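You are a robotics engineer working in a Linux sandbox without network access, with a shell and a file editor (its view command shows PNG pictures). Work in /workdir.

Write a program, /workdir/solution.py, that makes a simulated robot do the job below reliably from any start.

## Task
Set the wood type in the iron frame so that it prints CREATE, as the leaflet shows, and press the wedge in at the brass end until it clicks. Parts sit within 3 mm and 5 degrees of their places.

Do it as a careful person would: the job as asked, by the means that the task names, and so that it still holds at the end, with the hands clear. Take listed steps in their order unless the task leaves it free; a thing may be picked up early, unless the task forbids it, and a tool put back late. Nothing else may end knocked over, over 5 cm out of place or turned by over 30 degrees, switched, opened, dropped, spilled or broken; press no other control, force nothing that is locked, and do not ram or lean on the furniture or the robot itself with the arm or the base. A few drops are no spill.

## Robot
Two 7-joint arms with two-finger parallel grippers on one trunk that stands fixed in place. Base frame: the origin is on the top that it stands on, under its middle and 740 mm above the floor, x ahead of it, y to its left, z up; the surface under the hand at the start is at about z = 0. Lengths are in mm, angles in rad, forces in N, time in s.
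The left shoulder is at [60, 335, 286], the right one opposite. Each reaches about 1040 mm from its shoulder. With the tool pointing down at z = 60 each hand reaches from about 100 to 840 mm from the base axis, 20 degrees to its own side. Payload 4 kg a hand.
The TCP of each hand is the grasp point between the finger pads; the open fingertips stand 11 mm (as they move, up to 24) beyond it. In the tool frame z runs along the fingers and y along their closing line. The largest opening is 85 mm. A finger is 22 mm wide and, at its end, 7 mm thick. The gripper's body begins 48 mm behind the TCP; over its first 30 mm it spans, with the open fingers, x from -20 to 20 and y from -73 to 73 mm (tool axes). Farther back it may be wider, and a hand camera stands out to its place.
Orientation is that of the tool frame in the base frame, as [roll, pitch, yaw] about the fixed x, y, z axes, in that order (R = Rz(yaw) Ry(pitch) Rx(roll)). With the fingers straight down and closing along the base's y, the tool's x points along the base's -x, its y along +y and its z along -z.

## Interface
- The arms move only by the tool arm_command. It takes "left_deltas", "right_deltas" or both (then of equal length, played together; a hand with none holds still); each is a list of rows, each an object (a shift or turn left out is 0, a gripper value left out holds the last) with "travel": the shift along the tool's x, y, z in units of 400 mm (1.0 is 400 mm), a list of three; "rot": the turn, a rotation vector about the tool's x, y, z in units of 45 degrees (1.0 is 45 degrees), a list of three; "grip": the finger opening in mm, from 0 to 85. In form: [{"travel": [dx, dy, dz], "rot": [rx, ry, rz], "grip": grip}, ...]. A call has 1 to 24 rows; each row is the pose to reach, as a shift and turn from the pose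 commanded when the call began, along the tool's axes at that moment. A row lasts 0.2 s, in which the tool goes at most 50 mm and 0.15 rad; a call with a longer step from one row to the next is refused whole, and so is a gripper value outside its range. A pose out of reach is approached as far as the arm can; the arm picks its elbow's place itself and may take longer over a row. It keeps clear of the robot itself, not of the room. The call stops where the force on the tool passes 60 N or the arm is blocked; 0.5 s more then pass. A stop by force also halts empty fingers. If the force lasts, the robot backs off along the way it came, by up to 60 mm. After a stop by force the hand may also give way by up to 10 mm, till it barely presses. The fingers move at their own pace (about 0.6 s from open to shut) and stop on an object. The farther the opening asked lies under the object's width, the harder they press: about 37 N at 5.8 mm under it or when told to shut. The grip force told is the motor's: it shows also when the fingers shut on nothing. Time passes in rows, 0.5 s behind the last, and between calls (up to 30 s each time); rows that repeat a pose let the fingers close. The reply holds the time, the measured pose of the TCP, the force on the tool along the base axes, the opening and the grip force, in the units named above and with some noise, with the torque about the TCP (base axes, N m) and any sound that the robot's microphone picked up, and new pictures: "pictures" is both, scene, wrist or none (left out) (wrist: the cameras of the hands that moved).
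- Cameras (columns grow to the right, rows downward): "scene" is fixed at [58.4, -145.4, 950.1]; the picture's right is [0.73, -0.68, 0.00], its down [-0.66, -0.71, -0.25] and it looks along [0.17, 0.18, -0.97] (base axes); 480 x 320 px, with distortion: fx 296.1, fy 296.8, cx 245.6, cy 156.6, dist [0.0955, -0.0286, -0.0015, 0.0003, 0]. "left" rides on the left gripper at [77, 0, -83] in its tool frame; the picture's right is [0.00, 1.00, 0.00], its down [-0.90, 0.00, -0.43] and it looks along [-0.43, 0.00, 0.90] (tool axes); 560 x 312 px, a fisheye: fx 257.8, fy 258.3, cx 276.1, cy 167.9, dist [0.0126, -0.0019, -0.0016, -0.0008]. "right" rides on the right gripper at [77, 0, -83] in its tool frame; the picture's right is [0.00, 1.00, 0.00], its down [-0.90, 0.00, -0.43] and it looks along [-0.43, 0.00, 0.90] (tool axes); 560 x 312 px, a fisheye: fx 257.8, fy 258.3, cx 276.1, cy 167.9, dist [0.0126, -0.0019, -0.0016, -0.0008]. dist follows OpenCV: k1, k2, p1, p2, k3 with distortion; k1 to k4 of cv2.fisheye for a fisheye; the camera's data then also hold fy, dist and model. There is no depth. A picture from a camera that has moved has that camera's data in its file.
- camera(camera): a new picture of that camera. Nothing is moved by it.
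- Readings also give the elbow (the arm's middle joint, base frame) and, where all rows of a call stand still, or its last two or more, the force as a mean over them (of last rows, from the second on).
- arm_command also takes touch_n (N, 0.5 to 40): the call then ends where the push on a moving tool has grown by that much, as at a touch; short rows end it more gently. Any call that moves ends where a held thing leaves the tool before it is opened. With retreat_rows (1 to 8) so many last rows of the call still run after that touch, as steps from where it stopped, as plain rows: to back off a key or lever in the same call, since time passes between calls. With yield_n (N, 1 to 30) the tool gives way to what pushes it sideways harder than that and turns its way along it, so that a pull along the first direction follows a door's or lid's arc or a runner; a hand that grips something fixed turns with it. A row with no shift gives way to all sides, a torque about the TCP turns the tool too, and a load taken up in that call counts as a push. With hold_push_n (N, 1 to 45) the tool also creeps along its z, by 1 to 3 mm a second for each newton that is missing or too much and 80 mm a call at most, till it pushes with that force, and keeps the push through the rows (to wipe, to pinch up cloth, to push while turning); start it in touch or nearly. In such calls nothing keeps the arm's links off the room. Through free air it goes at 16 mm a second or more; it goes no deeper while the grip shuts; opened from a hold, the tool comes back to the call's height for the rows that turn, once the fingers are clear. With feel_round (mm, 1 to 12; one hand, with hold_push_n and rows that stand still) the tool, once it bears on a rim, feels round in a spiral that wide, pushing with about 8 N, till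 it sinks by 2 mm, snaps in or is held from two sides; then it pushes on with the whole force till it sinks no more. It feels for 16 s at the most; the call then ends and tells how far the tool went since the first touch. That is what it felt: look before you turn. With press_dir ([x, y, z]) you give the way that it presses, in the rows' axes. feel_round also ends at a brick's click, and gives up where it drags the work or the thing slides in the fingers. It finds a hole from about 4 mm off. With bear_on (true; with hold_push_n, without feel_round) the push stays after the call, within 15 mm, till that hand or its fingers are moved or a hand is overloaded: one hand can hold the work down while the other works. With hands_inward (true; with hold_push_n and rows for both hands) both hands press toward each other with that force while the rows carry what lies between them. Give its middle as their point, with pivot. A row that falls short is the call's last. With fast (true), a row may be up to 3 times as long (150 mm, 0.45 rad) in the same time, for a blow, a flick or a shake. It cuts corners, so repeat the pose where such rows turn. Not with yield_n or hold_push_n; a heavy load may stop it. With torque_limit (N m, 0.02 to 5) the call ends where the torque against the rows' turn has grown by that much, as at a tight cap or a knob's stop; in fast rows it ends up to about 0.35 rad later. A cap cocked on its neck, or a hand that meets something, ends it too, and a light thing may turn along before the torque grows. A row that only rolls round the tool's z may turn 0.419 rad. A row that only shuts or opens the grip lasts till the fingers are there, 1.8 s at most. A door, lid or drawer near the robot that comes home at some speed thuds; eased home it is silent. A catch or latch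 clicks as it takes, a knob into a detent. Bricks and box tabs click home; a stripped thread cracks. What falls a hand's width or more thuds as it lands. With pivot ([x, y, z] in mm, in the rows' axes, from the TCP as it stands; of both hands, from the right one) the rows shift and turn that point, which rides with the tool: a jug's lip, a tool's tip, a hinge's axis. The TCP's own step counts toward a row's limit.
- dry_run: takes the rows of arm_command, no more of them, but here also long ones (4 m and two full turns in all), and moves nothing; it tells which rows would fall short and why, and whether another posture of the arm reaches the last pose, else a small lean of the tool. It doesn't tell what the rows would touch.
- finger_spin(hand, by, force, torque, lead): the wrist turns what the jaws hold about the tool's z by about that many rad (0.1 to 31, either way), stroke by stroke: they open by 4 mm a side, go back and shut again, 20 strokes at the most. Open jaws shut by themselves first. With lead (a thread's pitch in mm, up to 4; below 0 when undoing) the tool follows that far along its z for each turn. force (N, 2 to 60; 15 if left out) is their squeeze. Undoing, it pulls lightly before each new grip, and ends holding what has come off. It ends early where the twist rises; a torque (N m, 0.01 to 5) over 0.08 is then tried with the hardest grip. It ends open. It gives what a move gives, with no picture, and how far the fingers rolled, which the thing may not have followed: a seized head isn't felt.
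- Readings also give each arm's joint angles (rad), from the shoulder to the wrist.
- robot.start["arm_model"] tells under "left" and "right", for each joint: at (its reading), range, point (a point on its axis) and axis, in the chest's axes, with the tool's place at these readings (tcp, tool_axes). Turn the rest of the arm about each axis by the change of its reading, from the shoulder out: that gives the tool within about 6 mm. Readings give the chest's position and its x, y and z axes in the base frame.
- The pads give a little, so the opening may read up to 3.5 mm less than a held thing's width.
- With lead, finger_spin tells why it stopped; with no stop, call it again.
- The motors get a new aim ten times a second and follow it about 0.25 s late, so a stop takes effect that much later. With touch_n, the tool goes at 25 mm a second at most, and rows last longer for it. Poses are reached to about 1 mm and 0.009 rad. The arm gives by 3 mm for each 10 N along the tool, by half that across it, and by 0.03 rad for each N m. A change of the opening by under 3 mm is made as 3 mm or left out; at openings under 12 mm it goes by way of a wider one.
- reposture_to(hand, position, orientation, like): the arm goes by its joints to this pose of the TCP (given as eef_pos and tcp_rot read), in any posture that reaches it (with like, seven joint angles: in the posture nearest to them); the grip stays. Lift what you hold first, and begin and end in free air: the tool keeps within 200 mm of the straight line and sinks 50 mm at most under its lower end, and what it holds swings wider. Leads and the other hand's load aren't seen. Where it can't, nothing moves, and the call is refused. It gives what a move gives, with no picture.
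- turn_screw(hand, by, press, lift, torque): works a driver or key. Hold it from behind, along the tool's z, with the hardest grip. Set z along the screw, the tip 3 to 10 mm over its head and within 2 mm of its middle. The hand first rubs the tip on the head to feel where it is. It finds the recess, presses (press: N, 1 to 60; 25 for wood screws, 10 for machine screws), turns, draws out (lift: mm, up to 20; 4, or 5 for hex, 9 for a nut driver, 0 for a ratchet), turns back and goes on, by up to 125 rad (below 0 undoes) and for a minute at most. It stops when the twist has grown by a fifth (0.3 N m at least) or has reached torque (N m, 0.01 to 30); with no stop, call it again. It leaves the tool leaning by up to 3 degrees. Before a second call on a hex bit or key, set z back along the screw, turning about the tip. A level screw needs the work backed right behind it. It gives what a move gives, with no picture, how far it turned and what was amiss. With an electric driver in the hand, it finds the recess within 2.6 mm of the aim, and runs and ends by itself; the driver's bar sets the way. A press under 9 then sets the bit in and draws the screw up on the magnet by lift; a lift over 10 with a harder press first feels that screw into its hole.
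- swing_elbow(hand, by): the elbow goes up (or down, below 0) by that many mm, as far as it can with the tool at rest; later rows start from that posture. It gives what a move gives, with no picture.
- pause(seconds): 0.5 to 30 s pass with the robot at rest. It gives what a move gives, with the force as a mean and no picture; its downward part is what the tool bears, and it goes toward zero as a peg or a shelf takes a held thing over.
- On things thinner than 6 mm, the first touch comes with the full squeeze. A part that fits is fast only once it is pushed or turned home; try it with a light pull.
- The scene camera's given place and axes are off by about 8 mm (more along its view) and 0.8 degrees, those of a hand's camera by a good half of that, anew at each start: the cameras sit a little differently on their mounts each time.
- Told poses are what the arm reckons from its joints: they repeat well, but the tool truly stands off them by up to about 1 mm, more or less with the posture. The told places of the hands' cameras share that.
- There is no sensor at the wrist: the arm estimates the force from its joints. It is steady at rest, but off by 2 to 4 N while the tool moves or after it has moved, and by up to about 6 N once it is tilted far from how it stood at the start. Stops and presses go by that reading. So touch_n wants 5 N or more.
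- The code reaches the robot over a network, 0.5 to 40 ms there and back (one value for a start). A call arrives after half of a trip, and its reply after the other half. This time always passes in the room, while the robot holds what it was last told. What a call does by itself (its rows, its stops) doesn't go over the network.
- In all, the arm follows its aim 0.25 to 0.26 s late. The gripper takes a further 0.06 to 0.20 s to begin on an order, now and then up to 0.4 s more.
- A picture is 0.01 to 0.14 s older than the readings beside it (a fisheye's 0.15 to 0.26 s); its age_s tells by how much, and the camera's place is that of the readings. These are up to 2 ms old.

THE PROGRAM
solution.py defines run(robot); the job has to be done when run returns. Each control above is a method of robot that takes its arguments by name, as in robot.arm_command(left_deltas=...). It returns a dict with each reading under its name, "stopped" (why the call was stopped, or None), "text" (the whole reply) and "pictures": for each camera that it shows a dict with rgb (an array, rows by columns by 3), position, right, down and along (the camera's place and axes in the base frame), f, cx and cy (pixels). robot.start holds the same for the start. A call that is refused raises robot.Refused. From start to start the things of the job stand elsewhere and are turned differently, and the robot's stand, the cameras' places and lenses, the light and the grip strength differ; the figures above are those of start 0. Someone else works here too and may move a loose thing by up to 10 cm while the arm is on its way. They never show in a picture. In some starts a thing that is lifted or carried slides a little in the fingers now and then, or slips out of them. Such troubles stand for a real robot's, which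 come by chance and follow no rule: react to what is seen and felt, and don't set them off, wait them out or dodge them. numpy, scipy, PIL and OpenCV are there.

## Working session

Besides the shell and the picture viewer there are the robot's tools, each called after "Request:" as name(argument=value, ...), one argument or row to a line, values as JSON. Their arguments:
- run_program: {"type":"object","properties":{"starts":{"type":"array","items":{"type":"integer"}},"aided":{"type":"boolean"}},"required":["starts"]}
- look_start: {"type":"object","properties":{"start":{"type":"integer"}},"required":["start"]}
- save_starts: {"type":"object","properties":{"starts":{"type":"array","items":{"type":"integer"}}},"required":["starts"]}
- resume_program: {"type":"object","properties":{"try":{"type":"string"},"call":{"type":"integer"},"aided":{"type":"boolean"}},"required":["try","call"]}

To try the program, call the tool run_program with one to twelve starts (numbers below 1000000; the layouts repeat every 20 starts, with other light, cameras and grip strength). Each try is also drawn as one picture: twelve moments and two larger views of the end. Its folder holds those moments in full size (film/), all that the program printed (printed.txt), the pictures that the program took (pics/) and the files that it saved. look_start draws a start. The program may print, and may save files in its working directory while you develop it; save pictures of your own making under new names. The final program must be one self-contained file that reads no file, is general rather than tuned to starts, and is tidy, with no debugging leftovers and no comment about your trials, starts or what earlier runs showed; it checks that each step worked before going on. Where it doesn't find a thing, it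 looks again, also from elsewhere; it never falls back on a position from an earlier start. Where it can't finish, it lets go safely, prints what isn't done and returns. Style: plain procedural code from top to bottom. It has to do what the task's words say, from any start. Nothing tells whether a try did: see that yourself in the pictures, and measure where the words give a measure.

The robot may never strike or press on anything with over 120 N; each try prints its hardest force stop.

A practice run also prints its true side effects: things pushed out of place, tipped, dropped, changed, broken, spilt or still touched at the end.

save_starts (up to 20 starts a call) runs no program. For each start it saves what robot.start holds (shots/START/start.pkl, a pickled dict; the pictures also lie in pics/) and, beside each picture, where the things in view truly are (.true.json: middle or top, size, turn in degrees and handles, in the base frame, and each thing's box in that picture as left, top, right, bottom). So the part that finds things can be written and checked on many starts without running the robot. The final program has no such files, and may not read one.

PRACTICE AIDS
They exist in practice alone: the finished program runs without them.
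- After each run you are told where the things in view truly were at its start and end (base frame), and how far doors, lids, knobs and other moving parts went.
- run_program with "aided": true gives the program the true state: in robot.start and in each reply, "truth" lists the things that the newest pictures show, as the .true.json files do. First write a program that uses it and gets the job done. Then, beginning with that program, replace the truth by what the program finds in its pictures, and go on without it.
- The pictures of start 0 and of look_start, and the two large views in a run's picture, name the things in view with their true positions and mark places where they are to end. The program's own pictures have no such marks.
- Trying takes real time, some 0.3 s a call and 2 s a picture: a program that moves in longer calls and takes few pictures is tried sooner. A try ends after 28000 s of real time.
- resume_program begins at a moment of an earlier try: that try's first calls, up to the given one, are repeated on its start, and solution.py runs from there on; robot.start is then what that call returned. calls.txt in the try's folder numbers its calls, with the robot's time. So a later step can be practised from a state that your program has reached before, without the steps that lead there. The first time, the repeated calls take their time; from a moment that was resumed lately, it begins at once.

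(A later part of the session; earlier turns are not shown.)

```bash
cd /workdir && sed -n 421,880p solution.py
```

```text
def find_parts(view, middle, half):
    """Brings the loose parts around a place up to date: upright type by its face, the wedge by its red, and any
    other piece of wood as a 'stray'."""
    grid, eye, frame = level_grid([*middle[:2], 20], (half, half), 1.5), eye_of(view), scene['frame']
    brass = dict(frame, pos=to_base(frame, [-95, 0, 0]), size=np.array([10, 36, 18]))
    rgb, seen = plan_view(view, grid, [brass, *scene['line']])
    behind, on_top = (grid + (grid - eye) * drop / (eye[2] - 20) for drop in (8, 20))
    seen &= on_top[..., 0] < np.interp(on_top[..., 1], *scene['leaflet']) - 5
    seen &= np.hypot(grid[..., 0], grid[..., 1]) > 120
    off_grey = np.min([(np.abs(to_own(box, behind)) - box['size'] / 2)[..., :2].max(axis=-1)
                       for box in (frame, *scene['trays'])], axis=0)
    warm = warmth(rgb)
    odd = seen & ((warm > np.where(off_grey < -7, -0.14, 0.12)) | ((off_grey > 16) & (warm < -0.14)))
    odd = cv2.morphologyEx(np.uint8(odd), cv2.MORPH_CLOSE, disc(3)) * seen
    found = []
    for _ in range(24):
        odd = cv2.morphologyEx(odd, cv2.MORPH_OPEN, disc(4))
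        if not odd.any():
            break
        depth = cv2.GaussianBlur(cv2.distanceTransform(odd, cv2.DIST_L2, 3), (0, 0), 3)
        near = (np.linalg.norm(grid - grid.reshape(-1, 3)[depth.argmax()], axis=-1) < 24) & (odd > 0)
        place = grid[near].mean(axis=0)
        place += (place - eye) * (9.5 - floor_under(place)) / (eye[2] - 20)
        red = near & (redness(rgb) > 0.4)
        part = wedge_along(grid[red], place) if red.sum() > near.sum() / 2 else read_block(view, place, 12)
        solid = np.percentile(warm[near], 85) > 0.03
        if part.get('score', 1) < LEGIBLE:
            part = make_body('stray', place, np.eye(3))
            solid = np.median(warm[near]) > 0.08 and depth.max() > 4.5
        odd[near | ~in_sight(view, grid, [dict(part, size=part['size'] + 4)])] = 0
        if solid and wholly_seen(view, part, middle, half):
            found.append(part)
    scene['parts'] = found + [part for part in scene['parts'] if not wholly_seen(view, part, middle, half - 5)
                              and all(np.linalg.norm(part['pos'] - new['pos']) > 20 for new in found)]
    return found


def fit_lying(name, place, views):
    """Fits a part that lies flat on any of its faces or, if that fits poorly, leans or lies on something."""
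    rests = [turn(axis * PI / 2) @ turn([0, flip, 0]) for axis in np.eye(3) for flip in (0, PI)[:1 + (name == 'wedge')]]
    tilts = [np.zeros(3)] + [0.45 * heading(k * PI / 3) for k in range(6)]
    floor, best = floor_under(place), {'match': 0}
    for seats, doubt in (([(0, tilts[0])], np.array([6, 6, 0, 0, 0, 0.3])),
                         (itertools.product((0, 12, 23), tilts), np.array([6, 6, 5, 0.2, 0.2, 0.3]))):
        fits = []
        for (lift, tilt), rest, yaw in itertools.product(seats, rests, np.arange(6) * PI / 6):
            rot = turn(tilt) @ turn(UP * yaw) @ rest
            body = make_body(name, [*place[:2], floor + lift + np.abs(rot[2]) @ SIZE[name] / 2], rot)
            fits.append(fit_body(body, views, doubt, [12, 7, 4]))
        for fit in sorted(fits, key=lambda fit: -fit['match'])[:12]:
            fit = fit_body(fit, views, doubt / 2 + [0, 0, 0.3, 0, 0, 0], [4, 3, 2, 2])
            if fit['match'] > best['match'] and corners_of(fit)[:, 2].min() > min(floor, TRAY_FLOOR) - 2.5:
                best = fit
        if best['match'] > 0.65:
            break
        best = dict(best, match=best['match'] * 1.12)
    return best


def same_as(part, others, within):
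    return [other for other in others
            if other['name'] == part['name'] and np.linalg.norm(other['pos'] - part['pos']) < within]


def read_together(place, views):
    """The block whose face several views agree on, at whatever height it stands."""
    best, most = None, 1.2
    for height in np.arange(10.5, 46, 3):
        reads = [read_block(view, np.array([*place[:2], height]), 14) for view in views]
        reads = [read for read in reads if read['score'] > LEGIBLE - 0.1 and not same_as(read, scene['line'], 8)]
        for read in reads:
            alike = same_as(read, reads, 7)
            middle = np.mean([other['pos'] for other in alike], axis=0)
            agreement = sum(other['score'] * math.exp(-np.sum((other['pos'] - middle) ** 2) / 40) for other in alike)
            if agreement > most:
                best, most = dict(read, pos=middle), agreement
    return best


def ink_on(views, block):
    """The share of a block's own top that is dark with a raised face, in the view that shows the most of it."""
    points = to_base(block, level_grid([0, 0, 11.5], (8, 12), 1))
    shares = [0.0]
    for view in views:
        ray = to_own(block, eye_of(view)) - 11.5 * UP
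        rgb, seen = plan_view(view, points, scene['line'])
        if ray[2] > 0.25 * np.linalg.norm(ray) and seen.mean() > 0.6:
            warm = warmth(rgb[seen])
            shares.append(np.mean(warm < np.percentile(warm, 90) - 0.2))
    return max(shares)


def place_frame(frame):
    scene['line'] = [carried_by(frame, relative_to(scene['frame'], part)) for part in scene['line']]
    scene['frame'] = frame


def slot_of(index):
    """Where along the frame a part of the line sits when the line is closed up."""
    return POCKET_END - sum(SIZE[name][0] + 0.1 for name in LINE[:index]) - SIZE[LINE[index]][0] / 2


def seated_at(name, along):
    return carried_by(scene['frame'], make_body(name, [along, 0, POCKET_FLOOR + 10.5 - RIM / 2], np.eye(3)))


def read_line(view):
    """The parts that stand in their places in the frame, counted from the iron end up to the first that doesn't."""
    line = []
    for index, name in enumerate(LINE):
        part = seated_at(name, slot_of(index))
        if name == 'wedge':
            rgb, _ = plan_view(view, to_base(part, level_grid([-1, 0, 11], (4, 12), 1)))
            good = np.mean(redness(rgb) > 0.3) > 0.9
        else:
            read = read_block(view, part['pos'], 6, [name], yaw_of(part) + np.radians([-3, 0, 3]))
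            along, aside, _ = to_own(part, read['pos'])
            good = read['score'] > LEGIBLE and -3.5 < along < 2.5 and abs(aside) < 2.5
            part = seated_at(name, slot_of(index) + along)
        if not good:
            break
        line.append(part)
    return line


# ---------------------------------------------------------------- moving the arms
# A stance is [x, y, z, yaw, lean]: the place of the fingertips, the heading that the hand's camera looks in
# (counted on through full turns), and the lean about the closing line (above 0 the camera rises).

def note(reply):
    readings.update({key: value for key, value in reply.items() if key.startswith(('left_', 'right_'))})
    return reply


def opening(hand):
    return readings[hand + '_grip_width']


def tool_now(hand):
    return {'pos': readings[hand + '_eef_pos'] + offsets[hand],
            'rot': Rotation.from_euler('xyz', readings[hand + '_tcp_rot']).as_matrix()}


def tool_at(stance):
    rot = turn(UP * stance[3]) @ turn([0, stance[4] + PI, 0])
    return {'pos': stance[:3] - TIP * rot[:, 2], 'rot': rot}


def stance_of(tool, near_yaw):
    yaw = math.atan2(-tool['rot'][0, 1], tool['rot'][1, 1])
    lean = math.atan2(-tool['rot'][:, 2] @ heading(yaw), -tool['rot'][2, 2])
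    return np.array([*to_base(tool, [0, 0, TIP]), near_yaw + wrap(yaw - near_yaw), lean])


def stance_holding(held, body, near_yaw):
    """The stance in which what is held (told in the tool's axes) stands like the body."""
    rot = body['rot'] @ held['rot'].T
    return stance_of({'pos': body['pos'] - rot @ held['pos'], 'rot': rot}, near_yaw)


def at_height(stance, height):
    return np.array([*stance[:2], height, *stance[3:]])


def aim_at_reading(hand):
    """Takes the pose that is read for the commanded one; the last joint tells how far the wrist is wound."""
    tool = tool_now(hand)
    near_yaw = bearing(hand, tool['pos']) + SIDE[hand] * (PI - readings[hand + '_joint angles'][6])
    aims[hand] = dict(tool, yaw=stance_of(tool, near_yaw)[3], count=1)


def stance_now(hand):
    return stance_of(aims[hand], aims[hand]['yaw'])


def bearing(hand, place):
    return math.atan2(place[1] - SHOULDER[hand][1], place[0] - SHOULDER[hand][0])


def upright_at(hand, stance):
    """The stance without its lean, and close by the shoulder raised as far as the folded arm needs."""
    fold = 265 ** 2 - np.sum((stance[:2] - SHOULDER[hand][:2]) ** 2)
    lowest = SHOULDER[hand][2] - WRIST - TIP + math.sqrt(max(fold, 0))
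    return np.array([*stance[:2], max(stance[2], lowest), stance[3], 0])


def is_far(start, goal):
    return np.linalg.norm((goal - start)[:2]) > 50 or abs(goal[3] - start[3]) > 0.5


def stances_along(hand, way, step, swing):
    """Stances a step apart. A hand that leans far comes upright to travel: else its wrist may flip over."""
    stances = [stance_now(hand)]
    for stop in way:
        ends = [upright_at(hand, end) for end in (stances[-1], stop) if abs(end[4]) > 0.3 and is_far(stances[-1], stop)]
        for goal in (*ends, stop):
            start, change = stances[-1], goal - stances[-1]
            count = math.ceil(max(np.linalg.norm(change[:3]) / step + TIP * abs(change[4]) / step,
                                  np.linalg.norm(change[3:]) / swing, 1))
            stances += [start + change * (i + 1) / count for i in range(count)]
    return stances[1:]


def rows_for(hand, stances):
    aim = aims[hand]
    return [{'travel': (to_own(aim, tool['pos']) / 400).tolist(),
             'rot': (Rotation.from_matrix(aim['rot'].T @ tool['rot']).as_rotvec() / (PI / 4)).tolist()}
            for tool in map(tool_at, stances)]


def lift_elbow(robot, hand):
    """An elbow that has swung aside stays so, and would sweep the room: this takes it back up."""
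    aside = heading(bearing(hand, to_base(tool_now(hand), [0, 0, -WRIST])) + PI / 2)
    if abs((readings[hand + '_elbow'] - SHOULDER[hand]) @ aside) > 70:
        with contextlib.suppress(robot.Refused):
            note(robot.swing_elbow(hand=hand, by=250))


def level(robot, hand):
    """Turns the closing line level again if a move that was cut short has left it askew."""
    askew = Rotation.from_matrix(aims[hand]['rot'].T @ tool_at(stance_now(hand))['rot']).as_rotvec()
    if np.linalg.norm(askew) > 0.06:
        shares = np.linspace(0, 1, math.ceil(np.linalg.norm(askew) / 0.135) + 1)[1:]
        rows = [{'rot': (share * askew / (PI / 4)).tolist()} for share in shares]
        note(robot.arm_command(**{hand + '_deltas': rows}))
        aim_at_reading(hand)


def move(robot, hand, goal, step=40.0, grip=None, **options):
    """Moves in a straight line to a stance and tells whether the hand got there.

    Rows count from the commanded pose, which isn't told: it is reckoned here and trimmed by the readings.
    """
    level(robot, hand)
    stances = stances_along(hand, [np.array(goal, float)], step, 0.13)
    far = is_far(stance_now(hand), goal)
    while stances:
        most = 24
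        if far:
            lift_elbow(robot, hand)
            most = 2 if SIDE[hand] * readings[hand + '_elbow'][1] > 400 else 12
        count = sum(abs(bearing(hand, stance) - bearing(hand, stances[0])) < 0.4 for stance in stances[:most])
        part, stances = stances[:count], stances[count:]
        rows = [row if grip is None else dict(row, grip=float(grip)) for row in rows_for(hand, part)]
        reply = note(robot.arm_command(**{hand + '_deltas': rows}, **options))
        sounds.append(str(reply.get('heard') or ''))
        asked, now = tool_at(part[-1]), tool_now(hand)
        shift, twist = now['pos'] - asked['pos'], Rotation.from_matrix(now['rot'] @ asked['rot'].T).as_rotvec()
        if reply['stopped'] or np.linalg.norm(shift) > 4 or np.linalg.norm(twist) > 0.04:
            aim_at_reading(hand)
            return False
        count = min(aims[hand]['count'] + 1, 12)
        aims[hand] = {'pos': asked['pos'] + shift / count, 'rot': turn(twist / count) @ asked['rot'],
                      'yaw': part[-1][3], 'count': count}
    return True


def set_grip(robot, hand, width):
    note(robot.arm_command(**{hand + '_deltas': [{'grip': float(width)}]}))
    return opening(hand)


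def rise(robot, hand, height, step=20.0):
    for _ in range(2):
        if stance_now(hand)[2] < height - 1:
            move(robot, hand, at_height(stance_now(hand), height), step)


def look(robot, hand):
    note(robot.pause(seconds=0.5))
    picture = robot.camera(camera=hand)['pictures'][hand]
    return make_view(hand, picture, tool_now(hand), opening(hand))


@functools.cache
def hand_shape(gap):
    """Points on the fingertips, their backing and links, the body, the camera and the wrist, in the tool's axes."""
    pieces = [((-11, 0, 11), (gap / 2 + 1, gap / 2 + 7), (TIP - 10, TIP)), ((-11, 0, 11), (gap / 2 + 12,), (TIP - 9,)),
              ((-14, 14), (gap / 2, gap / 2 + 22), (-10,)), ((-20, 20), (0, 25, 50, 73), (-48,)),
              ((-45, 45), (0, 22, 45), (-140, -110, -80)), ((65, 85, 105), (0, 15, 30), (-70,)),
              ((-55, 55), (55,), (-WRIST,))]
    return np.array([[x, side * y, z] for piece in pieces for x, y, z in itertools.product(*piece) for side in (-1, 1)])


def off_mast(stance):
    """How far the hand stays off the mast in the robot's middle, and off the plate that juts out from its foot."""
    x, y, z = to_base(tool_at(stance), hand_shape(48)).T
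    return np.maximum(np.abs(y) - 27, np.minimum(x - 20, np.maximum(x - 75, z - 105))).min()


def strain(hand, stance):
    """How awkward a stance is for the arm: 0 where it is at ease, and infinite where it must not go.

    The elbow tends into the plane of the tool. It has to stay by its shoulder, and the wrist has to stay bent.
    """
    tool = tool_at(stance)
    arm, fingers = to_base(tool, [0, 0, -WRIST]) - SHOULDER[hand], tool['rot'][:, 2]
    span = np.linalg.norm(arm)
    roll, room = SIDE[hand] * (stance[3] - bearing(hand, stance)), off_mast(stance)
    if not (248 < span < 730 and 0.15 < roll < 6.5 and arm[0] > 30 and room > -8):
        return math.inf
    along, slant = (UPPER_ARM ** 2 - FOREARM ** 2 + span ** 2) / (2 * span), arm @ fingers / span
    across = (arm * slant / span - fingers) / math.sqrt(1 - slant ** 2)
    elbow = arm * along / span + across * math.sqrt(UPPER_ARM ** 2 - along ** 2)
    bend = math.acos(slant) - math.acos((span - along) / FOREARM)
    if bend < 0.1 + 0.3 * abs(stance[4]) or SIDE[hand] * elbow[1] > 160:
        return math.inf
    behind = -elbow @ heading(bearing(hand, stance))
    excess = max(0, 270 - span, span - 690, 110 - arm[0], behind - 15, SIDE[hand] * elbow[1] - 90)
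    return excess / 30 + max(0, 0.5 - roll, roll - 4.6) + max(0, 30 - room) / 8


def least_strain(hand, stance):
    """The strain of a stance with the wrist wound the better way."""
    roll = (SIDE[hand] * (stance[3] - bearing(hand, stance)) - 0.16) % (2 * PI) + 0.16
    return strain(hand, np.array([*stance[:3], bearing(hand, stance) + SIDE[hand] * roll, stance[4]]))


def clear_of_leaflet(stance):
    """The leaflet leans back from its foot. The fingers are wide open only for looking, well above the parts."""
    x, y, z = to_base(tool_at(stance), hand_shape(85 if stance[2] > 50 else 48)).T
    return bool(np.all((x < np.interp(y, *scene['leaflet']) - 13 + 0.48 * z) | (z > 300)))


def obstructed(points, part):
    """Whether any of the points lies in the top, a tray, the frame or any part but this one."""
    for body in (scene['frame'], *scene['line'], *scene['parts']):
        if body is not part and np.all(np.abs(to_own(body, points)) < body['size'] / 2 + 1.5, axis=-1).any():
            return True
    for tray in scene['trays']:
        outward = np.abs(to_own(tray, points))[:, :2].max(axis=-1)
        if np.any((outward < 129) & (points[:, 2] < np.where(outward > 116, 12.5, TRAY_FLOOR + 2))):
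            return True
    return points[:, 2].min() < 2


def windings(hand, way):
    """The ways through these stances that differ by full turns of the wrist, each with its strain."""
    ways = [(0.0, [])]
    for i, stance in enumerate(way):
        longer = []
        for cost, chosen in ways:
            last = chosen[-1] if chosen else stance_now(hand)
            yaw = last[3] + wrap(stance[3] - last[3])
            straight = i and abs(yaw - last[3]) < 1e-6 and np.allclose(last[:2], stance[:2], atol=50)
            for turns in (0,) if straight else (0, -1, 1):
                wound = np.array([*stance[:3], yaw + 2 * PI * turns, stance[4]])
                longer.append((max(cost, strain(hand, wound)) + 0.02 * abs(turns), chosen + [wound]))
        ways = [entry for entry in longer if entry[0] < math.inf]
    return ways


def choose(robot, options, tries=14):
    """Of the options (cost, hand, way, extra), the cheapest that the arm can follow, as (hand, way, extra)."""
    for hand in SIDE:
        if wrist_flipped(hand):
            park(robot, hand)
    ranked = sorted(((cost + more + 0.2 * (hand in parked), hand, wound, extra) for cost, hand, way, extra in options
                     for more, wound in windings(hand, way)), key=lambda option: option[0])
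    for _, hand, way, extra in ranked:
        if tries == 0:
            break
        if not all(map(clear_of_leaflet, stances_along(hand, way, 40, 0.3))):
            continue
        tries -= 1
        if not park(robot, OTHER[hand]):
            continue
        lift_elbow(robot, hand)
        ladder = (stances_along(hand, way, step, step / 130) for step in (70, 100, 140, 190, 260))
        rows = next((rows_for(hand, stances) for stances in ladder if len(stances) <= 24), None)
        if rows and not robot.dry_run(**{hand + '_deltas': rows}).get(hand + ' hand would fall short'):
            parked.discard(hand)
            return hand, way, extra
    return None


def reposture(robot, hand, place):
    """Goes to a place high up by the joints, into the posture with the elbow up and the wrist unwound."""
    tool = tool_at(np.array([*place, bearing(hand, place) + SIDE[hand] * PI / 2, 0]))
    with contextlib.suppress(robot.Refused):
        note(robot.reposture_to(hand=hand, position=tool['pos'].tolist(),
                                orientation=Rotation.from_matrix(tool['rot']).as_euler('xyz').tolist(),
                                like=[-SIDE[hand] * bearing(hand, place), 0.3, 0.0, 1.3, 0.0, 1.5, 1.6]))
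        aim_at_reading(hand)


def shift_to(robot, hand, place):
    here = stance_now(hand)
    return move(robot, hand, [*place, here[3] + bearing(hand, place) - bearing(hand, here), 0], step=48)


def wrist_flipped(hand):
    return abs(readings[hand + '_joint angles'][4]) > 1.7


def park(robot, hand):
    """Takes the hand up and out to its own side, where the other arm can pass, and tells whether it is there."""
    if hand in parked:
        return True
    rise(robot, hand, 140)
    move(robot, hand, upright_at(hand, stance_now(hand)))
    aside = 0 if wrist_flipped(hand) else np.clip(SIDE[hand] * stance_now(hand)[1], 0, 400)
    above, place = [390, aside * SIDE[hand], 330], [430, 450 * SIDE[hand], 390]
    if not shift_to(robot, hand, above):
        rise(robot, hand, 330)
    if wrist_flipped(hand):
        reposture(robot, hand, [330, 0, 380])
    reposture(robot, hand, place)
    if np.linalg.norm(stance_now(hand)[:3] - place) < 30 or shift_to(robot, hand, place):
        parked.add(hand)
    return hand in parked


def look_at(robot, place, height, yaws, hands=tuple(SIDE)):
    """A picture of a place from the fingertips' given height, in the first of the headings that is at ease."""
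    options = []
    for (rank, yaw), hand, out in itertools.product(enumerate(yaws), hands, (0, 55, -45)):
        x, y, _ = place + (30 - 0.2 * height) * heading(yaw) + out * heading(bearing(hand, place))
        stance = upright_at(hand, np.array([x, y, height, yaw, 0]))
        options.append((0.1 * rank + (abs(out) + stance[2] - height) / 40, hand, [stance], None))
    chosen = choose(robot, options, tries=12)
    if chosen is None:
        return None
    hand, way, _ = chosen
    rise(robot, hand, min(height, 70))
    move(robot, hand, way[0], grip=85)
    return look(robot, hand)


# ---------------------------------------------------------------- looking round

def survey(robot):
    """Finds the trays and the leaflet from high above each side, and returns the pictures."""
    views, scene['trays'] = [], []
    for hand in SIDE:
        rise(robot, hand, 330)
    for hand in SIDE:
        for aside in (170, 240, 310):
            move(robot, hand, [300, aside * SIDE[hand], 330, SIDE[hand] * PI / 2, 0], grip=85)
            views.append(look(robot, hand))
            tray = find_tray(views[-1])
            if tray:
                scene['trays'].append(dict(tray, view=views[-1]))
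                break
    scene['leaflet'] = find_leaflet(views)
    return views


def locate_frame(robot):
    """Looks for the frame from high up, from one side after another."""
    for place, yaw in itertools.product(([290, 40], [290, 150], [290, -70]), (PI / 2, -PI / 2)):
        view = look_at(robot, np.array([*place, 0]), 270, [yaw, yaw + 0.4, yaw - 0.4])
        frame = view and find_frame(view)
        if frame:
            place_frame(frame)
            return True
    return False
```

```bash
cd /workdir && sed -n 881,1340p solution.py
```

```text
def calibrate(robot, hand):
    """Fits the mount of a hand's camera, and the frame with it, to pictures of the frame from its four sides."""
    frame, views = scene['frame'], []
    yaws = [yaw_of(frame) + k * PI / 2 for k in range(4)]
    for k in sorted(range(4), key=lambda k: SIDE[hand] * (yaws[k] - bearing(hand, frame['pos'])) % (2 * PI)):
        for ahead, height in [(0, 110)] if k % 2 else [(45, 55), (-65, 55)]:
            place = frame['pos'] + ahead * heading(yaws[k])
            views.append(look_at(robot, place, height, yaws[k] + np.array([0, 0.4, -0.4]), [hand]))
    views, fits = [view for view in views if view], []
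    if len(views) < 4:
        return None
    for shift in itertools.product((0, -6, 6), (0, -6, 6), (0,)):
        mounts[hand] = np.zeros(6)
        fit = fit_body(dict(frame, pos=frame['pos'] + shift), views, [10, 10, 0, 0, 0, 0.1], [24, 16, 10, 6, 4, 3, 3],
                       calibrate=True)
        fits.append(dict(fit, mount=mounts[hand]))
        if fit['match'] > 0.9:
            break
    best = max(fits, key=lambda fit: fit['match'])
    mounts[hand] = best['mount'] * (best['match'] > 0.75)
    return best if best['match'] > 0.75 else None


def get_bearings(robot):
    """Finds the frame and calibrates both cameras. Each arm reckons its place a little off: the first one's counts."""
    views, first = survey(robot), None
    for hand in SIDE:
        frame = calibrate(robot, hand) if first else None
        for attempt in range(3):
            if not frame and attempt:
                park(robot, hand)
            frame = frame or (locate_frame(robot) and calibrate(robot, hand))
        if not frame:
            return False
        if first and np.linalg.norm(first['pos'] - frame['pos']) < 5:
            offsets[hand] = first['pos'] - frame['pos']
            aims[hand]['pos'] += offsets[hand]
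        else:
            first = scene['frame'] = frame
    scene['trays'] = [find_tray(tray['view']) or tray for tray in scene['trays']]
    scene['leaflet'] = find_leaflet(views)
    return True


def check_line(robot):
    """Looks at the frame and reads what stands in it, and what lies on and around it."""
    for attempt in range(3):
        frame = scene['frame']
        yaws = yaw_of(frame) + PI / 2 + np.roll([0, PI, 0.5, PI + 0.5, -0.5, PI - 0.5], -attempt)
        view = look_at(robot, frame['pos'], 110, yaws)
        if view:
            frame = fit_body(frame, [view], [6, 6, 0, 0, 0, 0.06], [16, 10, 6, 3, 2, 2], blockers=scene['line'])
            if frame['match'] > 0.55:
                place_frame(frame)
                scene['line'] = read_line(view)
                scene['parts'] = [part for part in scene['parts']
                                  if all(np.linalg.norm(part['pos'] - seated['pos']) > 10 for seated in scene['line'])]
                find_parts(view, frame['pos'], 150)
                return True
        locate_frame(robot)
    return False


def search(robot, name):
    """Looks over the trays and the top around them, from ever other sides, until the part or a stray shows."""
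    places = [tray['pos'] for tray in scene['trays']]
    places += [np.array([x, y, 0]) for y in (40, 300, -240, 480, -420) for x in (220, 380)]
    for yaw, place in itertools.product((PI / 2, -PI / 2), places):
        yaw *= np.sign(place[1])
        view = look_at(robot, place, 190, yaw + np.array([0, 0.6, -0.6, PI / 2, -PI / 2]))
        if view and any(part['name'] in (name, 'stray') for part in find_parts(view, place, 190)):
            return


def examine(robot, place, name):
    """Works out from all round how a part lies, taking it for the named one unless its face tells otherwise."""
    yaws = np.arange(4) * PI / 2 + scene['luck'].uniform(0, PI / 2)
    views = [view for view in (look_at(robot, place, 75, yaw + np.array([0, 0.4, -0.4])) for yaw in yaws) if view]
    if len(views) < 2:
        return None
    read = name != 'wedge' and read_together(place, views)
    read = read and fit_body(read, views, [1.5, 1.5, 2, 0.15, 0.15, 0.05], [5, 3, 2])
    if read and (read['match'] > 0.45 or read['score'] > 0.85):
        return read
    body = fit_lying(name, place, views)
    if body['match'] < 0.47:
        return None
    if name == 'wedge':
        return body
    poses = [dict(body, rot=body['rot'] @ turn([0, k * PI / 2, 0])) for k in (0, 2, 1, 3)]
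    for pose in poses:
        x, y, z = pose['rot'][:, 2]
        if abs(z) < 0.75 and max(ink_on(views, other) for other in poses) < 0.35:
            yaw = math.atan2(-y, -x)
            view = look_at(robot, body['pos'] - 50 * heading(yaw), 60, yaw + np.array([0, 0.4, -0.4, 0.8, -0.8]))
            views += [view] if view else []
    pose = max(poses, key=lambda pose: ink_on(views, pose) - 0.14 * pose['rot'][2, 2])
    return fit_body(pose, views, [1, 1, 1, 0, 0, 0.03], [4, 3, 2, 2])


# ---------------------------------------------------------------- planning a grasp

def forget(part):
    scene['parts'] = [other for other in scene['parts'] if other is not part]


def carry_height():
    return max([31, *map(top_of, scene['parts'])]) + 20


def grasp_of(part, axis, flip, lean, shifts):
    """A stance that takes the part across one of its axes and nothing else, as deep as there is room, and the
    opening to come with. It lies off the part's middle by the first of the shifts that allows this."""
    closing, width = part['rot'][:, axis], part['size'][axis]
    yaw = math.atan2(closing[1], closing[0]) - PI / 2
    along = tool_at(np.array([0, 0, 0, yaw + flip, lean]))['rot'][:, 2]
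    grips = [(width + room, depth) for depths in ((2.5, 1, -1), (-3, -5)) for room in (16, 7) for depth in depths]
    for shift, (gap, depth) in itertools.product(shifts, grips):
        stance = np.array([*(part['pos'] + shift * heading(yaw) + depth * along), yaw + flip, lean])
        if not obstructed(to_base(tool_at(stance), np.vstack([hand_shape(gap), hand_shape(width)])), part):
            return stance, gap
    return None, None


def way_between(grasp, goal, height):
    """The stances of a carry: over the part, at it, lifted, over the goal, and at the goal."""
    return [at_height(grasp, grasp[2] + 51), grasp, at_height(grasp, height), at_height(goal, height), goal]


def plan_setting(robot, part):
    """The best way to take an upright part straight to its place, held towards the brass end to spare its neighbour."""
    slot, options = slot_of(len(scene['line'])), []
    variants = [part, turned_round(part)] if part['name'] in ('flower', 'wedge') else [part]
    forget(part)
    for body, flip, lean in itertools.product(variants, (0, PI), (0, 0.12, -0.12)):
        grasp, gap = grasp_of(body, 1, flip, lean, [-max(0, 13.5 - part['size'][0] / 2)])
        if grasp is not None:
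            held = relative_to(tool_at(grasp), body)
            goal = stance_holding(held, seated_at(part['name'], slot), 0)
            cost = 8 * abs(lean) + (slot if flip else -slot) / 150 + scene['luck'].uniform(0, scene['setbacks'])
            options += [(cost, hand, way_between(grasp, goal, carry_height()), (held, gap)) for hand in SIDE]
    scene['parts'].append(part)
    return choose(robot, options)


def free_spots(part):
    """Level places with room around them and well short of the leaflet, nearest first."""
    ring = level_grid([0, 0, 2.5], (48, 48), 8).reshape(-1, 3)
    spots = [spot for spot in level_grid([310, 30, 0], (100, 400), 20).reshape(-1, 3)
             if spot[0] < np.interp(spot[1], *scene['leaflet']) - 100]
    chosen = []
    for spot in sorted(spots, key=lambda spot: np.linalg.norm(spot - part['pos'])):
        spot[2] = floor_under(spot)
        if all(np.linalg.norm(spot - other) > 45 for other in chosen) and not obstructed(spot + ring, part):
            chosen.append(spot)
    return chosen[:14]


def within_reach(hand, stance):
    return least_strain(hand, stance) < math.inf and clear_of_leaflet(stance)


def strain_of_righting(part):
    """The strain of the grasp that turns a part up from its side: the hand has to lean out over its face."""
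    x, y, z = part['rot'][:, 2]
    if abs(z) > 0.75:
        return 0
    grasps = [np.array([*part['pos'], math.atan2(y, x) + flip + slack, lean])
              for flip, lean in ((0, 0.7), (PI, -0.55)) for slack in (-0.15, 0.15)]
    return min(3, *(max(least_strain(hand, grasp) if within_reach(hand, grasp) else math.inf for grasp in pair)
                    for hand in SIDE for pair in (grasps[:2], grasps[2:])))


def turnings_of(part):
    """The grasps of a part, each with a lean to let go at; best are those that leave its face most nearly upwards.

    Set down on an edge, a part falls onto the side that its middle lies over.
    """
    turnings, leans = [], (0, 0.15, -0.17, 0.35, -0.35, 0.7, -0.55)
    for axis, flip, lean in itertools.product(np.flatnonzero(np.abs(part['rot'][2]) < 0.6), (0, PI), leans):
        grasp, gap = grasp_of(part, axis, flip, lean, (0, -3, 3, -6.5, 6.5))
        for hand, new_lean in itertools.product(SIDE, leans if grasp is not None else ()):
            held = relative_to(tool_at(grasp), part)
            upward = carried_by(tool_at(np.array([*grasp[:4], new_lean])), held)['rot'][2]
            shares = np.abs(upward) / part['size']
            _, second, top = shares.argsort()
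            quarter_turns = 1 - np.sign(upward[top]) * (top == 2)
            cost = 6 * quarter_turns + 4 * shares[second] / shares[top] + (abs(lean) + abs(new_lean)) / 2
            cost += 6 * abs(part['rot'][2, axis]) + 0.6 * (axis != 1) + least_strain(hand, grasp)
            if shares[second] < 0.6 * shares[top] and within_reach(hand, grasp):
                turnings.append((cost, hand, grasp, gap, held, new_lean, np.abs(upward) @ part['size'] / 2))
    return sorted(turnings, key=lambda turning: turning[0])


def plan_moving(robot, part):
    """The best way to set a part down flat on a free place, turning its face upwards as far as one grasp can."""
    turnings, spots, height, options = turnings_of(part), free_spots(part), carry_height() + 20, []
    nearly_upright = [turning for turning in turnings[10:] if abs(turning[5]) < 0.2]
    for cost, hand, grasp, gap, held, lean, half_height in turnings[:10] + nearly_upright[:8]:
        goals = []
        for spot, yaw in itertools.product(spots, np.arange(12) * PI / 6):
            goal = np.array([0, 0, 0, yaw, lean])
            goal[:3] = spot + half_height * UP - carried_by(tool_at(goal), held)['pos']
            if within_reach(hand, goal):
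                strains = least_strain(hand, goal) + strain_of_righting(carried_by(tool_at(goal), held))
                goals.append((strains + np.linalg.norm(spot - part['pos']) / 400 + scene['luck'].uniform(0, 0.4), goal))
        goals = (entry for entry in sorted(goals, key=lambda entry: entry[0])
                 if not obstructed(to_base(tool_at(entry[1]), hand_shape(gap)) + UP, part))
        for extra, goal in itertools.islice(goals, 3):
            extra += scene['luck'].uniform(0, scene['setbacks'] / 3)
            options.append((cost + extra, hand, way_between(grasp, goal, height), (held, gap)))
    return choose(robot, options, tries=50)


# ---------------------------------------------------------------- handling the parts

def holds(hand, held):
    return abs(opening(hand) - np.abs(held['rot'][1]) @ held['size']) < 4.5


def let_go(robot, hand, gap):
    set_grip(robot, hand, gap)
    rise(robot, hand, carry_height() + 20)


def pick(robot, hand, way, held, gap, part):
    """Checks from just above that the part is still there, and lifts it. Returns the stance that took it."""
    rise(robot, hand, carry_height() + 10)
    if not move(robot, hand, at_height(way[0], max(way[0][2], carry_height() + 10)), grip=gap):
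        return None
    view, expected = look(robot, hand), carried_by(tool_at(way[1]), held)
    if part['name'] != 'wedge' and expected['rot'][2, 2] > 0.97:
        yaws = yaw_of(expected) + np.radians(np.arange(-12, 13, 3))
        seen = read_block(view, expected['pos'], 10, [part['name']], yaws)
        there = seen['score'] > LEGIBLE
        seen = fit_body(seen, [view], [1, 1, 0, 0, 0, 0.03], [3, 2, 2])
    else:
        seen = fit_body(expected, [view], [2, 2, 0, 0, 0, 0.03], [6, 4, 2, 2])
        there = seen['match'] > 0.5 * part['match']
    if not there:
        return None
    grasp = np.array([*to_base(seen, to_own(expected, way[1][:3])), *way[1][3:]])
    grasp[3] += Rotation.from_matrix(seen['rot'] @ expected['rot'].T).as_rotvec()[2]
    near = move(robot, hand, at_height(grasp, grasp[2] + 25), step=15, touch_n=12)
    if near and move(robot, hand, grasp, step=3, touch_n=10):
        set_grip(robot, hand, gap - 28)
        if holds(hand, held):
            forget(part)
            move(robot, hand, at_height(grasp, way[2][2]), step=12)
            return grasp
    let_go(robot, hand, gap)
    return None


def put_down(robot, hand, held, gap, goal):
    """Carries the part over a place, lowers it until it bears, and lets go."""
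    if move(robot, hand, at_height(goal, stance_now(hand)[2]), step=25) and holds(hand, held):
        if move(robot, hand, at_height(goal, goal[2] + 8), step=4, touch_n=13):
            move(robot, hand, at_height(goal, goal[2] - 1), step=1, touch_n=6)
    if holds(hand, held):
        rise(robot, hand, stance_now(hand)[2] + 1.1)
    let_go(robot, hand, gap)


def seat(robot, hand, held):
    """Lowers the held part into the frame a little short of its place, slides it home and lets go."""
    index, name, yaw = len(scene['line']), held['name'], stance_now(hand)[3]
    slot = slot_of(index)
    clearance = 5 + (slot_of(index - 1) - to_own(scene['frame'], scene['line'][-1]['pos'])[0] if index else 0)

    def stance(along, aside, foot):
        body = seated_at(name, along)
        goal = stance_holding(held, dict(body, pos=to_base(body, [0, aside, foot - POCKET_FLOOR])), yaw)
        return at_height(goal, max(goal[2], RIM + 1.5 + 11 * abs(goal[4])))

    above = corners_of(carried_by(aims[hand], held))[:, 2].min()
    for aside in (0, 0.8, -0.8, 1.6, -1.6):
        if not (move(robot, hand, stance(slot - clearance, 0, above), step=25) and holds(hand, held)):
            return False
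        view = look(robot, hand)
        part = fit_body(carried_by(view['tool'], held), [dict(view, opening=view['opening'] + 8)], [3, 1.5, 0, 0, 0, 0],
                        [9, 6, 4, 3, 2], axes=view['tool']['rot'])
        frame = fit_body(scene['frame'], [view], [1.5, 3, 0, 0, 0, 0.02], [10, 6, 4, 2, 2], axes=scene['frame']['rot'],
                         blockers=[part, *scene['line']])
        if frame['match'] < 0.5 or not holds(hand, held):
            return False
        place_frame(frame)
        held = dict(held, pos=relative_to(view['tool'], part)['pos']) if part['match'] > 0.3 else held
        along = slot - clearance
        lowered = (move(robot, hand, stance(along, aside, 36), step=10)
                   and move(robot, hand, stance(along, aside, RIM + 5), step=3, touch_n=8))
        if lowered and name == 'wedge':
            move(robot, hand, stance(slot + 2, aside, RIM + 5), step=1, touch_n=6)
            along = to_own(scene['frame'], carried_by(tool_now(hand), held)['pos'])[0] - 1
            move(robot, hand, stance(along, aside, RIM + 5), step=1)
        if lowered and holds(hand, held):
            move(robot, hand, stance(along, aside, POCKET_FLOOR + 3.5), step=1.5, touch_n=8)
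        if not holds(hand, held):
            return False
        foot = corners_of(carried_by(tool_now(hand), held))[:, 2].min()
        if foot < RIM - 3:
            if name != 'wedge':
                move(robot, hand, stance(slot + 0.7, aside, max(foot, POCKET_FLOOR + 3.5)), step=1.2, touch_n=8)
            let_go(robot, hand, 42)
            scene['line'].append(seated_at(name, slot))
            return True
        rise(robot, hand, stance(along, 0, above)[2], step=10)
        clearance += 1
    return False


def look_again(robot, place):
    view = look_at(robot, place, 150, scene['luck'].uniform(0, PI / 2) + np.arange(4) * PI / 2)
    if view:
        find_parts(view, place, 170)


def in_the_way(part):
    return bool(np.all(np.abs(to_own(scene['frame'], part['pos'])[:2]) < (108, 36)))


def next_part(robot, name):
    """What lies on the frame out of turn comes first, then the named part, then a stray; what has failed, later."""
    def rank(part):
        order = {name: 1.5, 'stray': 2.5}.get(part['name'], math.inf)
        if in_the_way(part):
            order = to_own(scene['frame'], part['pos'])[0] / 300 + 0.7 * (part['name'] != 'stray')
        return order + 1.2 * sum(np.linalg.norm(part['pos'] - place) < 20 for place in scene['failed'])

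    if min(map(rank, scene['parts']), default=math.inf) > 4.5:
        search(robot, name)
    return min((part for part in scene['parts'] if rank(part) < math.inf), key=rank, default=None)


def advance(robot):
    """Sets the next part of the line, or rights it, or clears its way, and tells whether that went well."""
    name = LINE[len(scene['line'])]
    found = next_part(robot, name)
    if found is None:
        return False
    scene['failed'].append(found['pos'])
    part = found
    if 'stuck' not in found and (found['name'] in ('stray', 'wedge') or scene['setbacks']):
        part = examine(robot, found['pos'], name if found['name'] == 'stray' else found['name'])
    forget(found)
    if part is None:
        look_again(robot, found['pos'])
        return False
    upright = part['rot'][2, 2] > 0.99
    if upright:
        standing = floor_under(part['pos']) + 10.5
        part = dict(part, rot=turn(UP * yaw_of(part)),
                    pos=np.array([*part['pos'][:2], standing]) if abs(part['pos'][2] - standing) < 4 else part['pos'])
    scene['parts'].append(part)
    if upright and part['name'] != name and not in_the_way(part):
        return False
    setting = upright and part['name'] == name and plan_setting(robot, part)
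    plan = setting or plan_moving(robot, part)
    if not plan:
        return False
    hand, way, (held, gap) = plan
    grasp = pick(robot, hand, way, held, gap, part)
    done = False
    if grasp is not None:
        scene['failed'].pop()
    if grasp is not None and holds(hand, held):
        done = setting and move(robot, hand, way[3], step=25) and seat(robot, hand, held)
        if not done and holds(hand, held):
            put_down(robot, hand, held, gap, grasp if setting else way[4])
            done = not setting and (abs(way[4][4] - grasp[4]) > 0.5 or in_the_way(part))
    forget(part)
    place = stance_now(hand)[:3]
    let_go(robot, hand, max(gap, opening(hand)))
    count = len(scene['line'])
    if not (done and setting):
        look_again(robot, place)
    return check_line(robot) and done and len(scene['line']) >= count


def press_wedge(robot):
    """Presses the wedge down with shut fingers, held clear of the flower, until it clicks."""
    wedge = scene['line'][-1]
    place = to_base(wedge, [-6, 0, 0])[:2]
    ways = [[np.array([*place, height, yaw_of(wedge) + flip, 0]) for height in (60, 28)] for flip in (0, PI)]
    chosen = choose(robot, [(0, hand, way, None) for hand in SIDE for way in ways])
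    if chosen is None:
        return False
    hand, way, _ = chosen
    if not (move(robot, hand, way[0], grip=0) and move(robot, hand, at_height(way[0], 34), step=4, touch_n=8)):
        rise(robot, hand, 70)
        return False
    sounds.clear()
    for force in (25, 36, 45):
        reply = note(robot.arm_command(**{hand + '_deltas': [{}] * 20}, hold_push_n=force))
        sounds.append(str(reply.get('heard') or ''))
        if any(sounds):
            break
    aim_at_reading(hand)
    rise(robot, hand, 70, step=8)
    return any(word in sound for sound in sounds for word in ('snap', 'click'))


# ---------------------------------------------------------------- the job

def set_type(robot):
    """Does the job and returns what is left undone, if anything."""
    if not (get_bearings(robot) and check_line(robot)):
        return 'the frame was not found, so no type is set'
    for tray in scene['trays']:
        view = look_at(robot, tray['pos'], 190, np.sign(tray['pos'][1]) * np.array([PI / 2, 2.2, 1, PI, 0]))
        if view:
            find_parts(view, tray['pos'], 190)
    for _ in range(60):
        if len(scene['line']) < len(LINE):
            went_well = advance(robot)
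        else:
            went_well = press_wedge(robot)
            if check_line(robot) and went_well and len(scene['line']) == len(LINE):
                return None
            if len(scene['line']) == len(LINE) and scene['setbacks'] % 3 == 2:
                wedge = scene['line'].pop()
                scene['parts'].append(dict(wedge, rot=wedge['rot'] @ turn([0, PI, 0]), match=0.3, stuck=True))
        scene['setbacks'] = 0 if went_well else scene['setbacks'] + 1
        if scene['setbacks'] > 10:
            break
        if scene['setbacks'] > 1:
            for hand in SIDE:
                park(robot, hand)
    missing = LINE[len(scene['line']):]
    return 'not set: ' + ', '.join(missing) if missing else 'the wedge has not clicked'


def withdraw(robot, hand):
    """Sets down whatever the hand still holds, and parks it."""
    if 8 < opening(hand) < 36 and readings[hand + '_grasp_force'] > 8:
        move(robot, hand, at_height(stance_now(hand), 6), step=3, touch_n=8)
        let_go(robot, hand, opening(hand) + 14)
    park(robot, hand)


def run(robot):
    note(robot.start)
    parked.clear()
    table_colours.clear()
    scene.update(frame=None, line=[], parts=[], failed=[], setbacks=0, luck=np.random.default_rng(0))
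    for hand in SIDE:
        offsets[hand], mounts[hand] = np.zeros(3), np.zeros(6)
        aim_at_reading(hand)
    try:
        undone = set_type(robot)
    except robot.Refused as refusal:
        undone = f'the robot refused a move ({refusal})'
    for hand in sorted(SIDE, key=lambda hand: stance_now(hand)[2]):
        with contextlib.suppress(robot.Refused):
            withdraw(robot, hand)
    print(f'Not done: {undone}.' if undone else 'CREATE is set and the wedge has clicked.')
```

View /workdir/tmp/a.png

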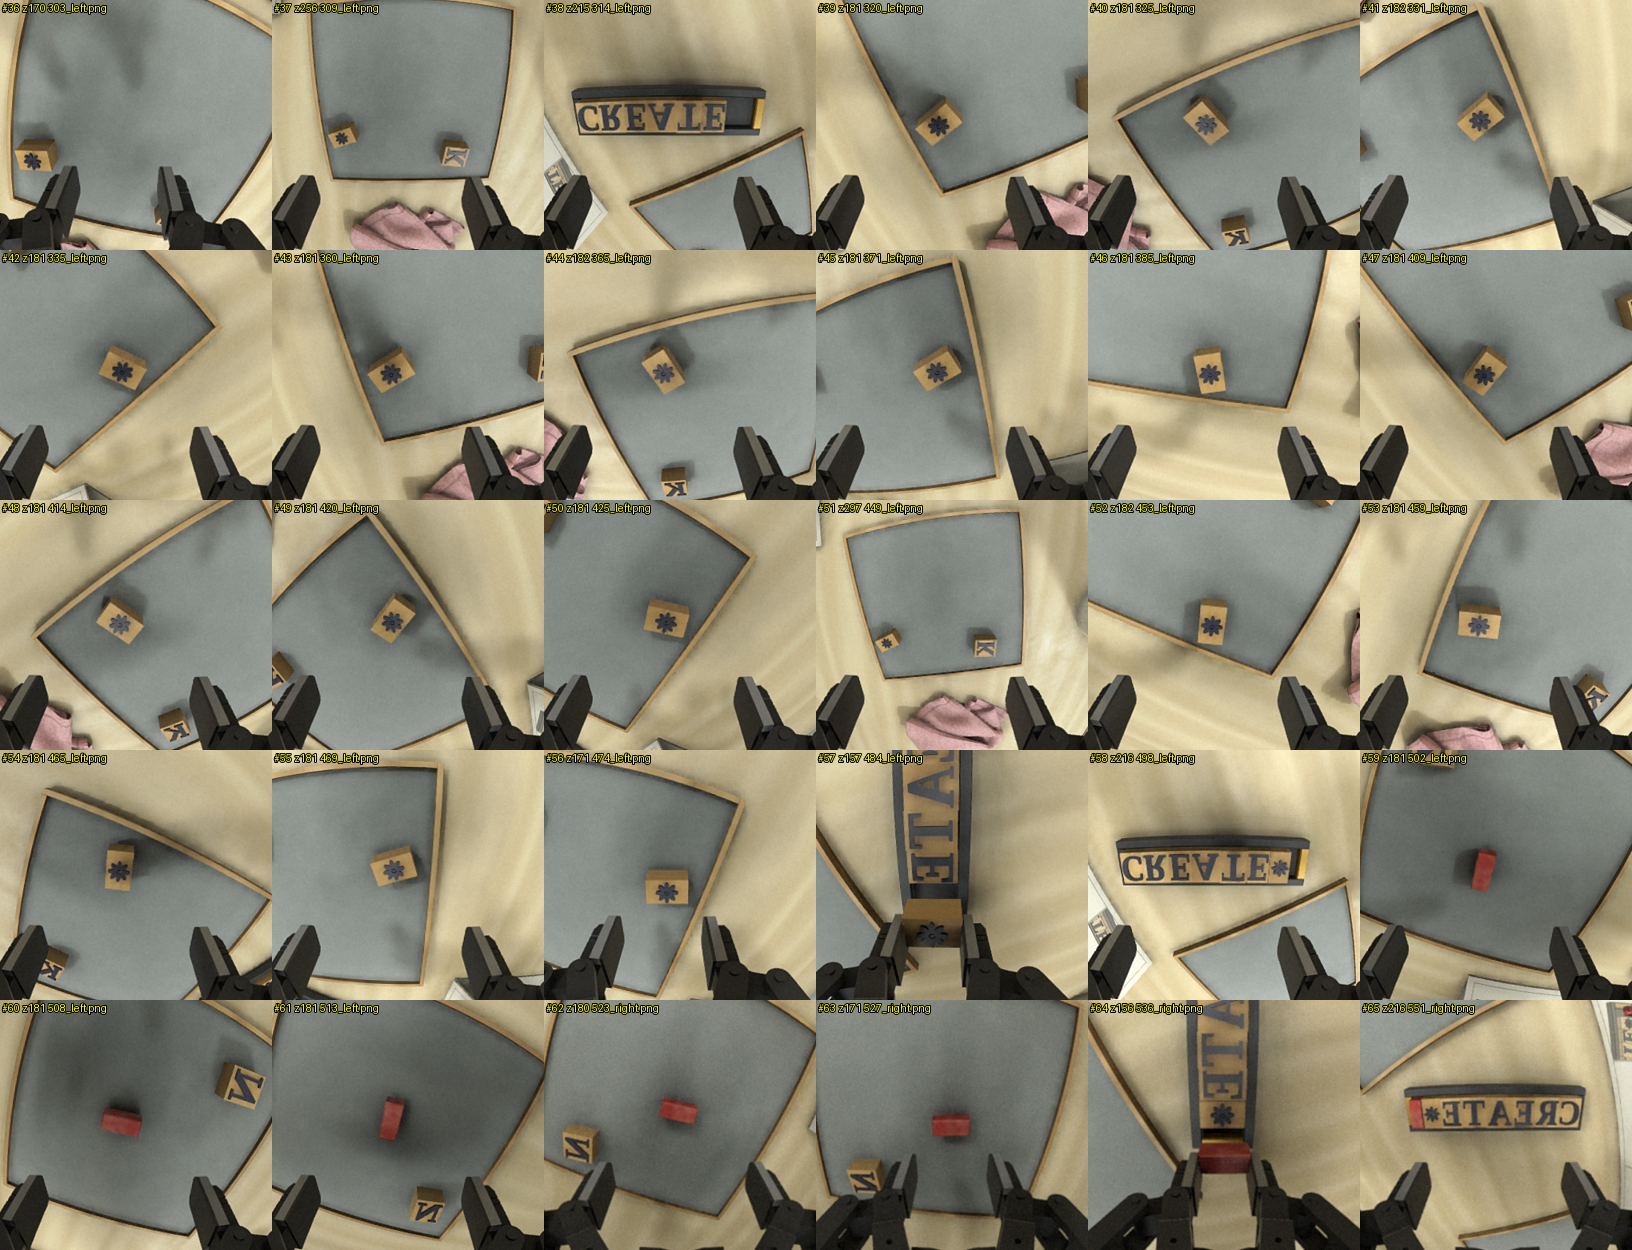

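```bash
cd /workdir && python - <<'EOF'
for s,ks in (('61005',(21,24,27,28)),('61106',(21,24,27,28)),('61129',(18,21,22)),('61027',(33,36,37))):
    L=[l.split() for l in open('runs/051_start%s/calls.txt'%s).read().strip().split('\n')]
    C=[i for i,l in enumerate(L) if l[3]=='camera']
    print(s,len(C))
    for k in ks:
        seg=L[C[k]:C[k+1]+1]
        print('  after picture',k,' '.join('%s(%.1f)'%(b[3][:3],float(b[1])-float(a[1])) for a,b in zip(seg,seg[1:])))
EOF
```

```text
61005 54
  after picture 21 arm(1.6) arm(2.4) arm(1.1) arm(1.4) arm(2.3) arm(2.0) arm(0.7) pau(1.0) cam(0.1)
  after picture 24 arm(1.6) arm(2.4) arm(1.1) arm(2.1) arm(2.6) arm(1.7) arm(0.8) pau(1.0) cam(0.1)
  after picture 27 arm(2.4) arm(2.4) arm(1.1) arm(1.1) arm(1.2) arm(0.7) arm(2.1) arm(0.8) arm(1.9) arm(0.8) rep(4.5) dry(0.0) arm(2.1) arm(1.1) pau(1.0) cam(0.1)
  after picture 28 dry(1.7) arm(2.3) arm(0.9) pau(1.1) cam(0.0)
61106 54
  after picture 21 arm(1.6) arm(2.3) arm(0.9) arm(1.3) arm(2.9) arm(3.0) arm(0.7) pau(1.0) cam(0.0)
  after picture 24 arm(1.6) arm(2.3) arm(0.9) arm(1.4) arm(2.9) arm(2.9) arm(0.7) pau(1.0) cam(0.1)
  after picture 27 arm(2.4) arm(2.3) arm(1.1) arm(2.1) arm(1.7) arm(1.1) arm(0.7) arm(1.3) arm(0.7) arm(2.1) rep(6.1) dry(0.0) arm(1.8) arm(1.4) pau(1.0) cam(0.0)
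  after picture 28 dry(1.7) arm(3.0) arm(1.5) pau(1.0) cam(0.0)
61129 54
  after picture 18 arm(1.6) arm(2.4) arm(1.1) arm(1.4) arm(2.5) arm(1.1) arm(0.8) pau(1.0) cam(0.1)
  after picture 21 arm(1.6) arm(2.4) arm(1.1) arm(1.3) arm(1.3) arm(0.9) arm(0.9) dry(0.0) arm(2.7) pau(1.1) cam(0.0)
  after picture 22 dry(0.8) arm(3.0) arm(0.9) pau(1.0) cam(0.1)
61027 67
  after picture 33 arm(1.6) arm(2.3) arm(1.2) arm(1.3) arm(2.5) arm(0.7) pau(1.0) cam(0.1)
  after picture 36 arm(0.8) arm(0.7) dry(0.0) arm(1.3) pau(1.0) cam(0.0)
  after picture 37 dry(1.2) arm(2.1) arm(1.0) pau(1.1) cam(0.0)
```

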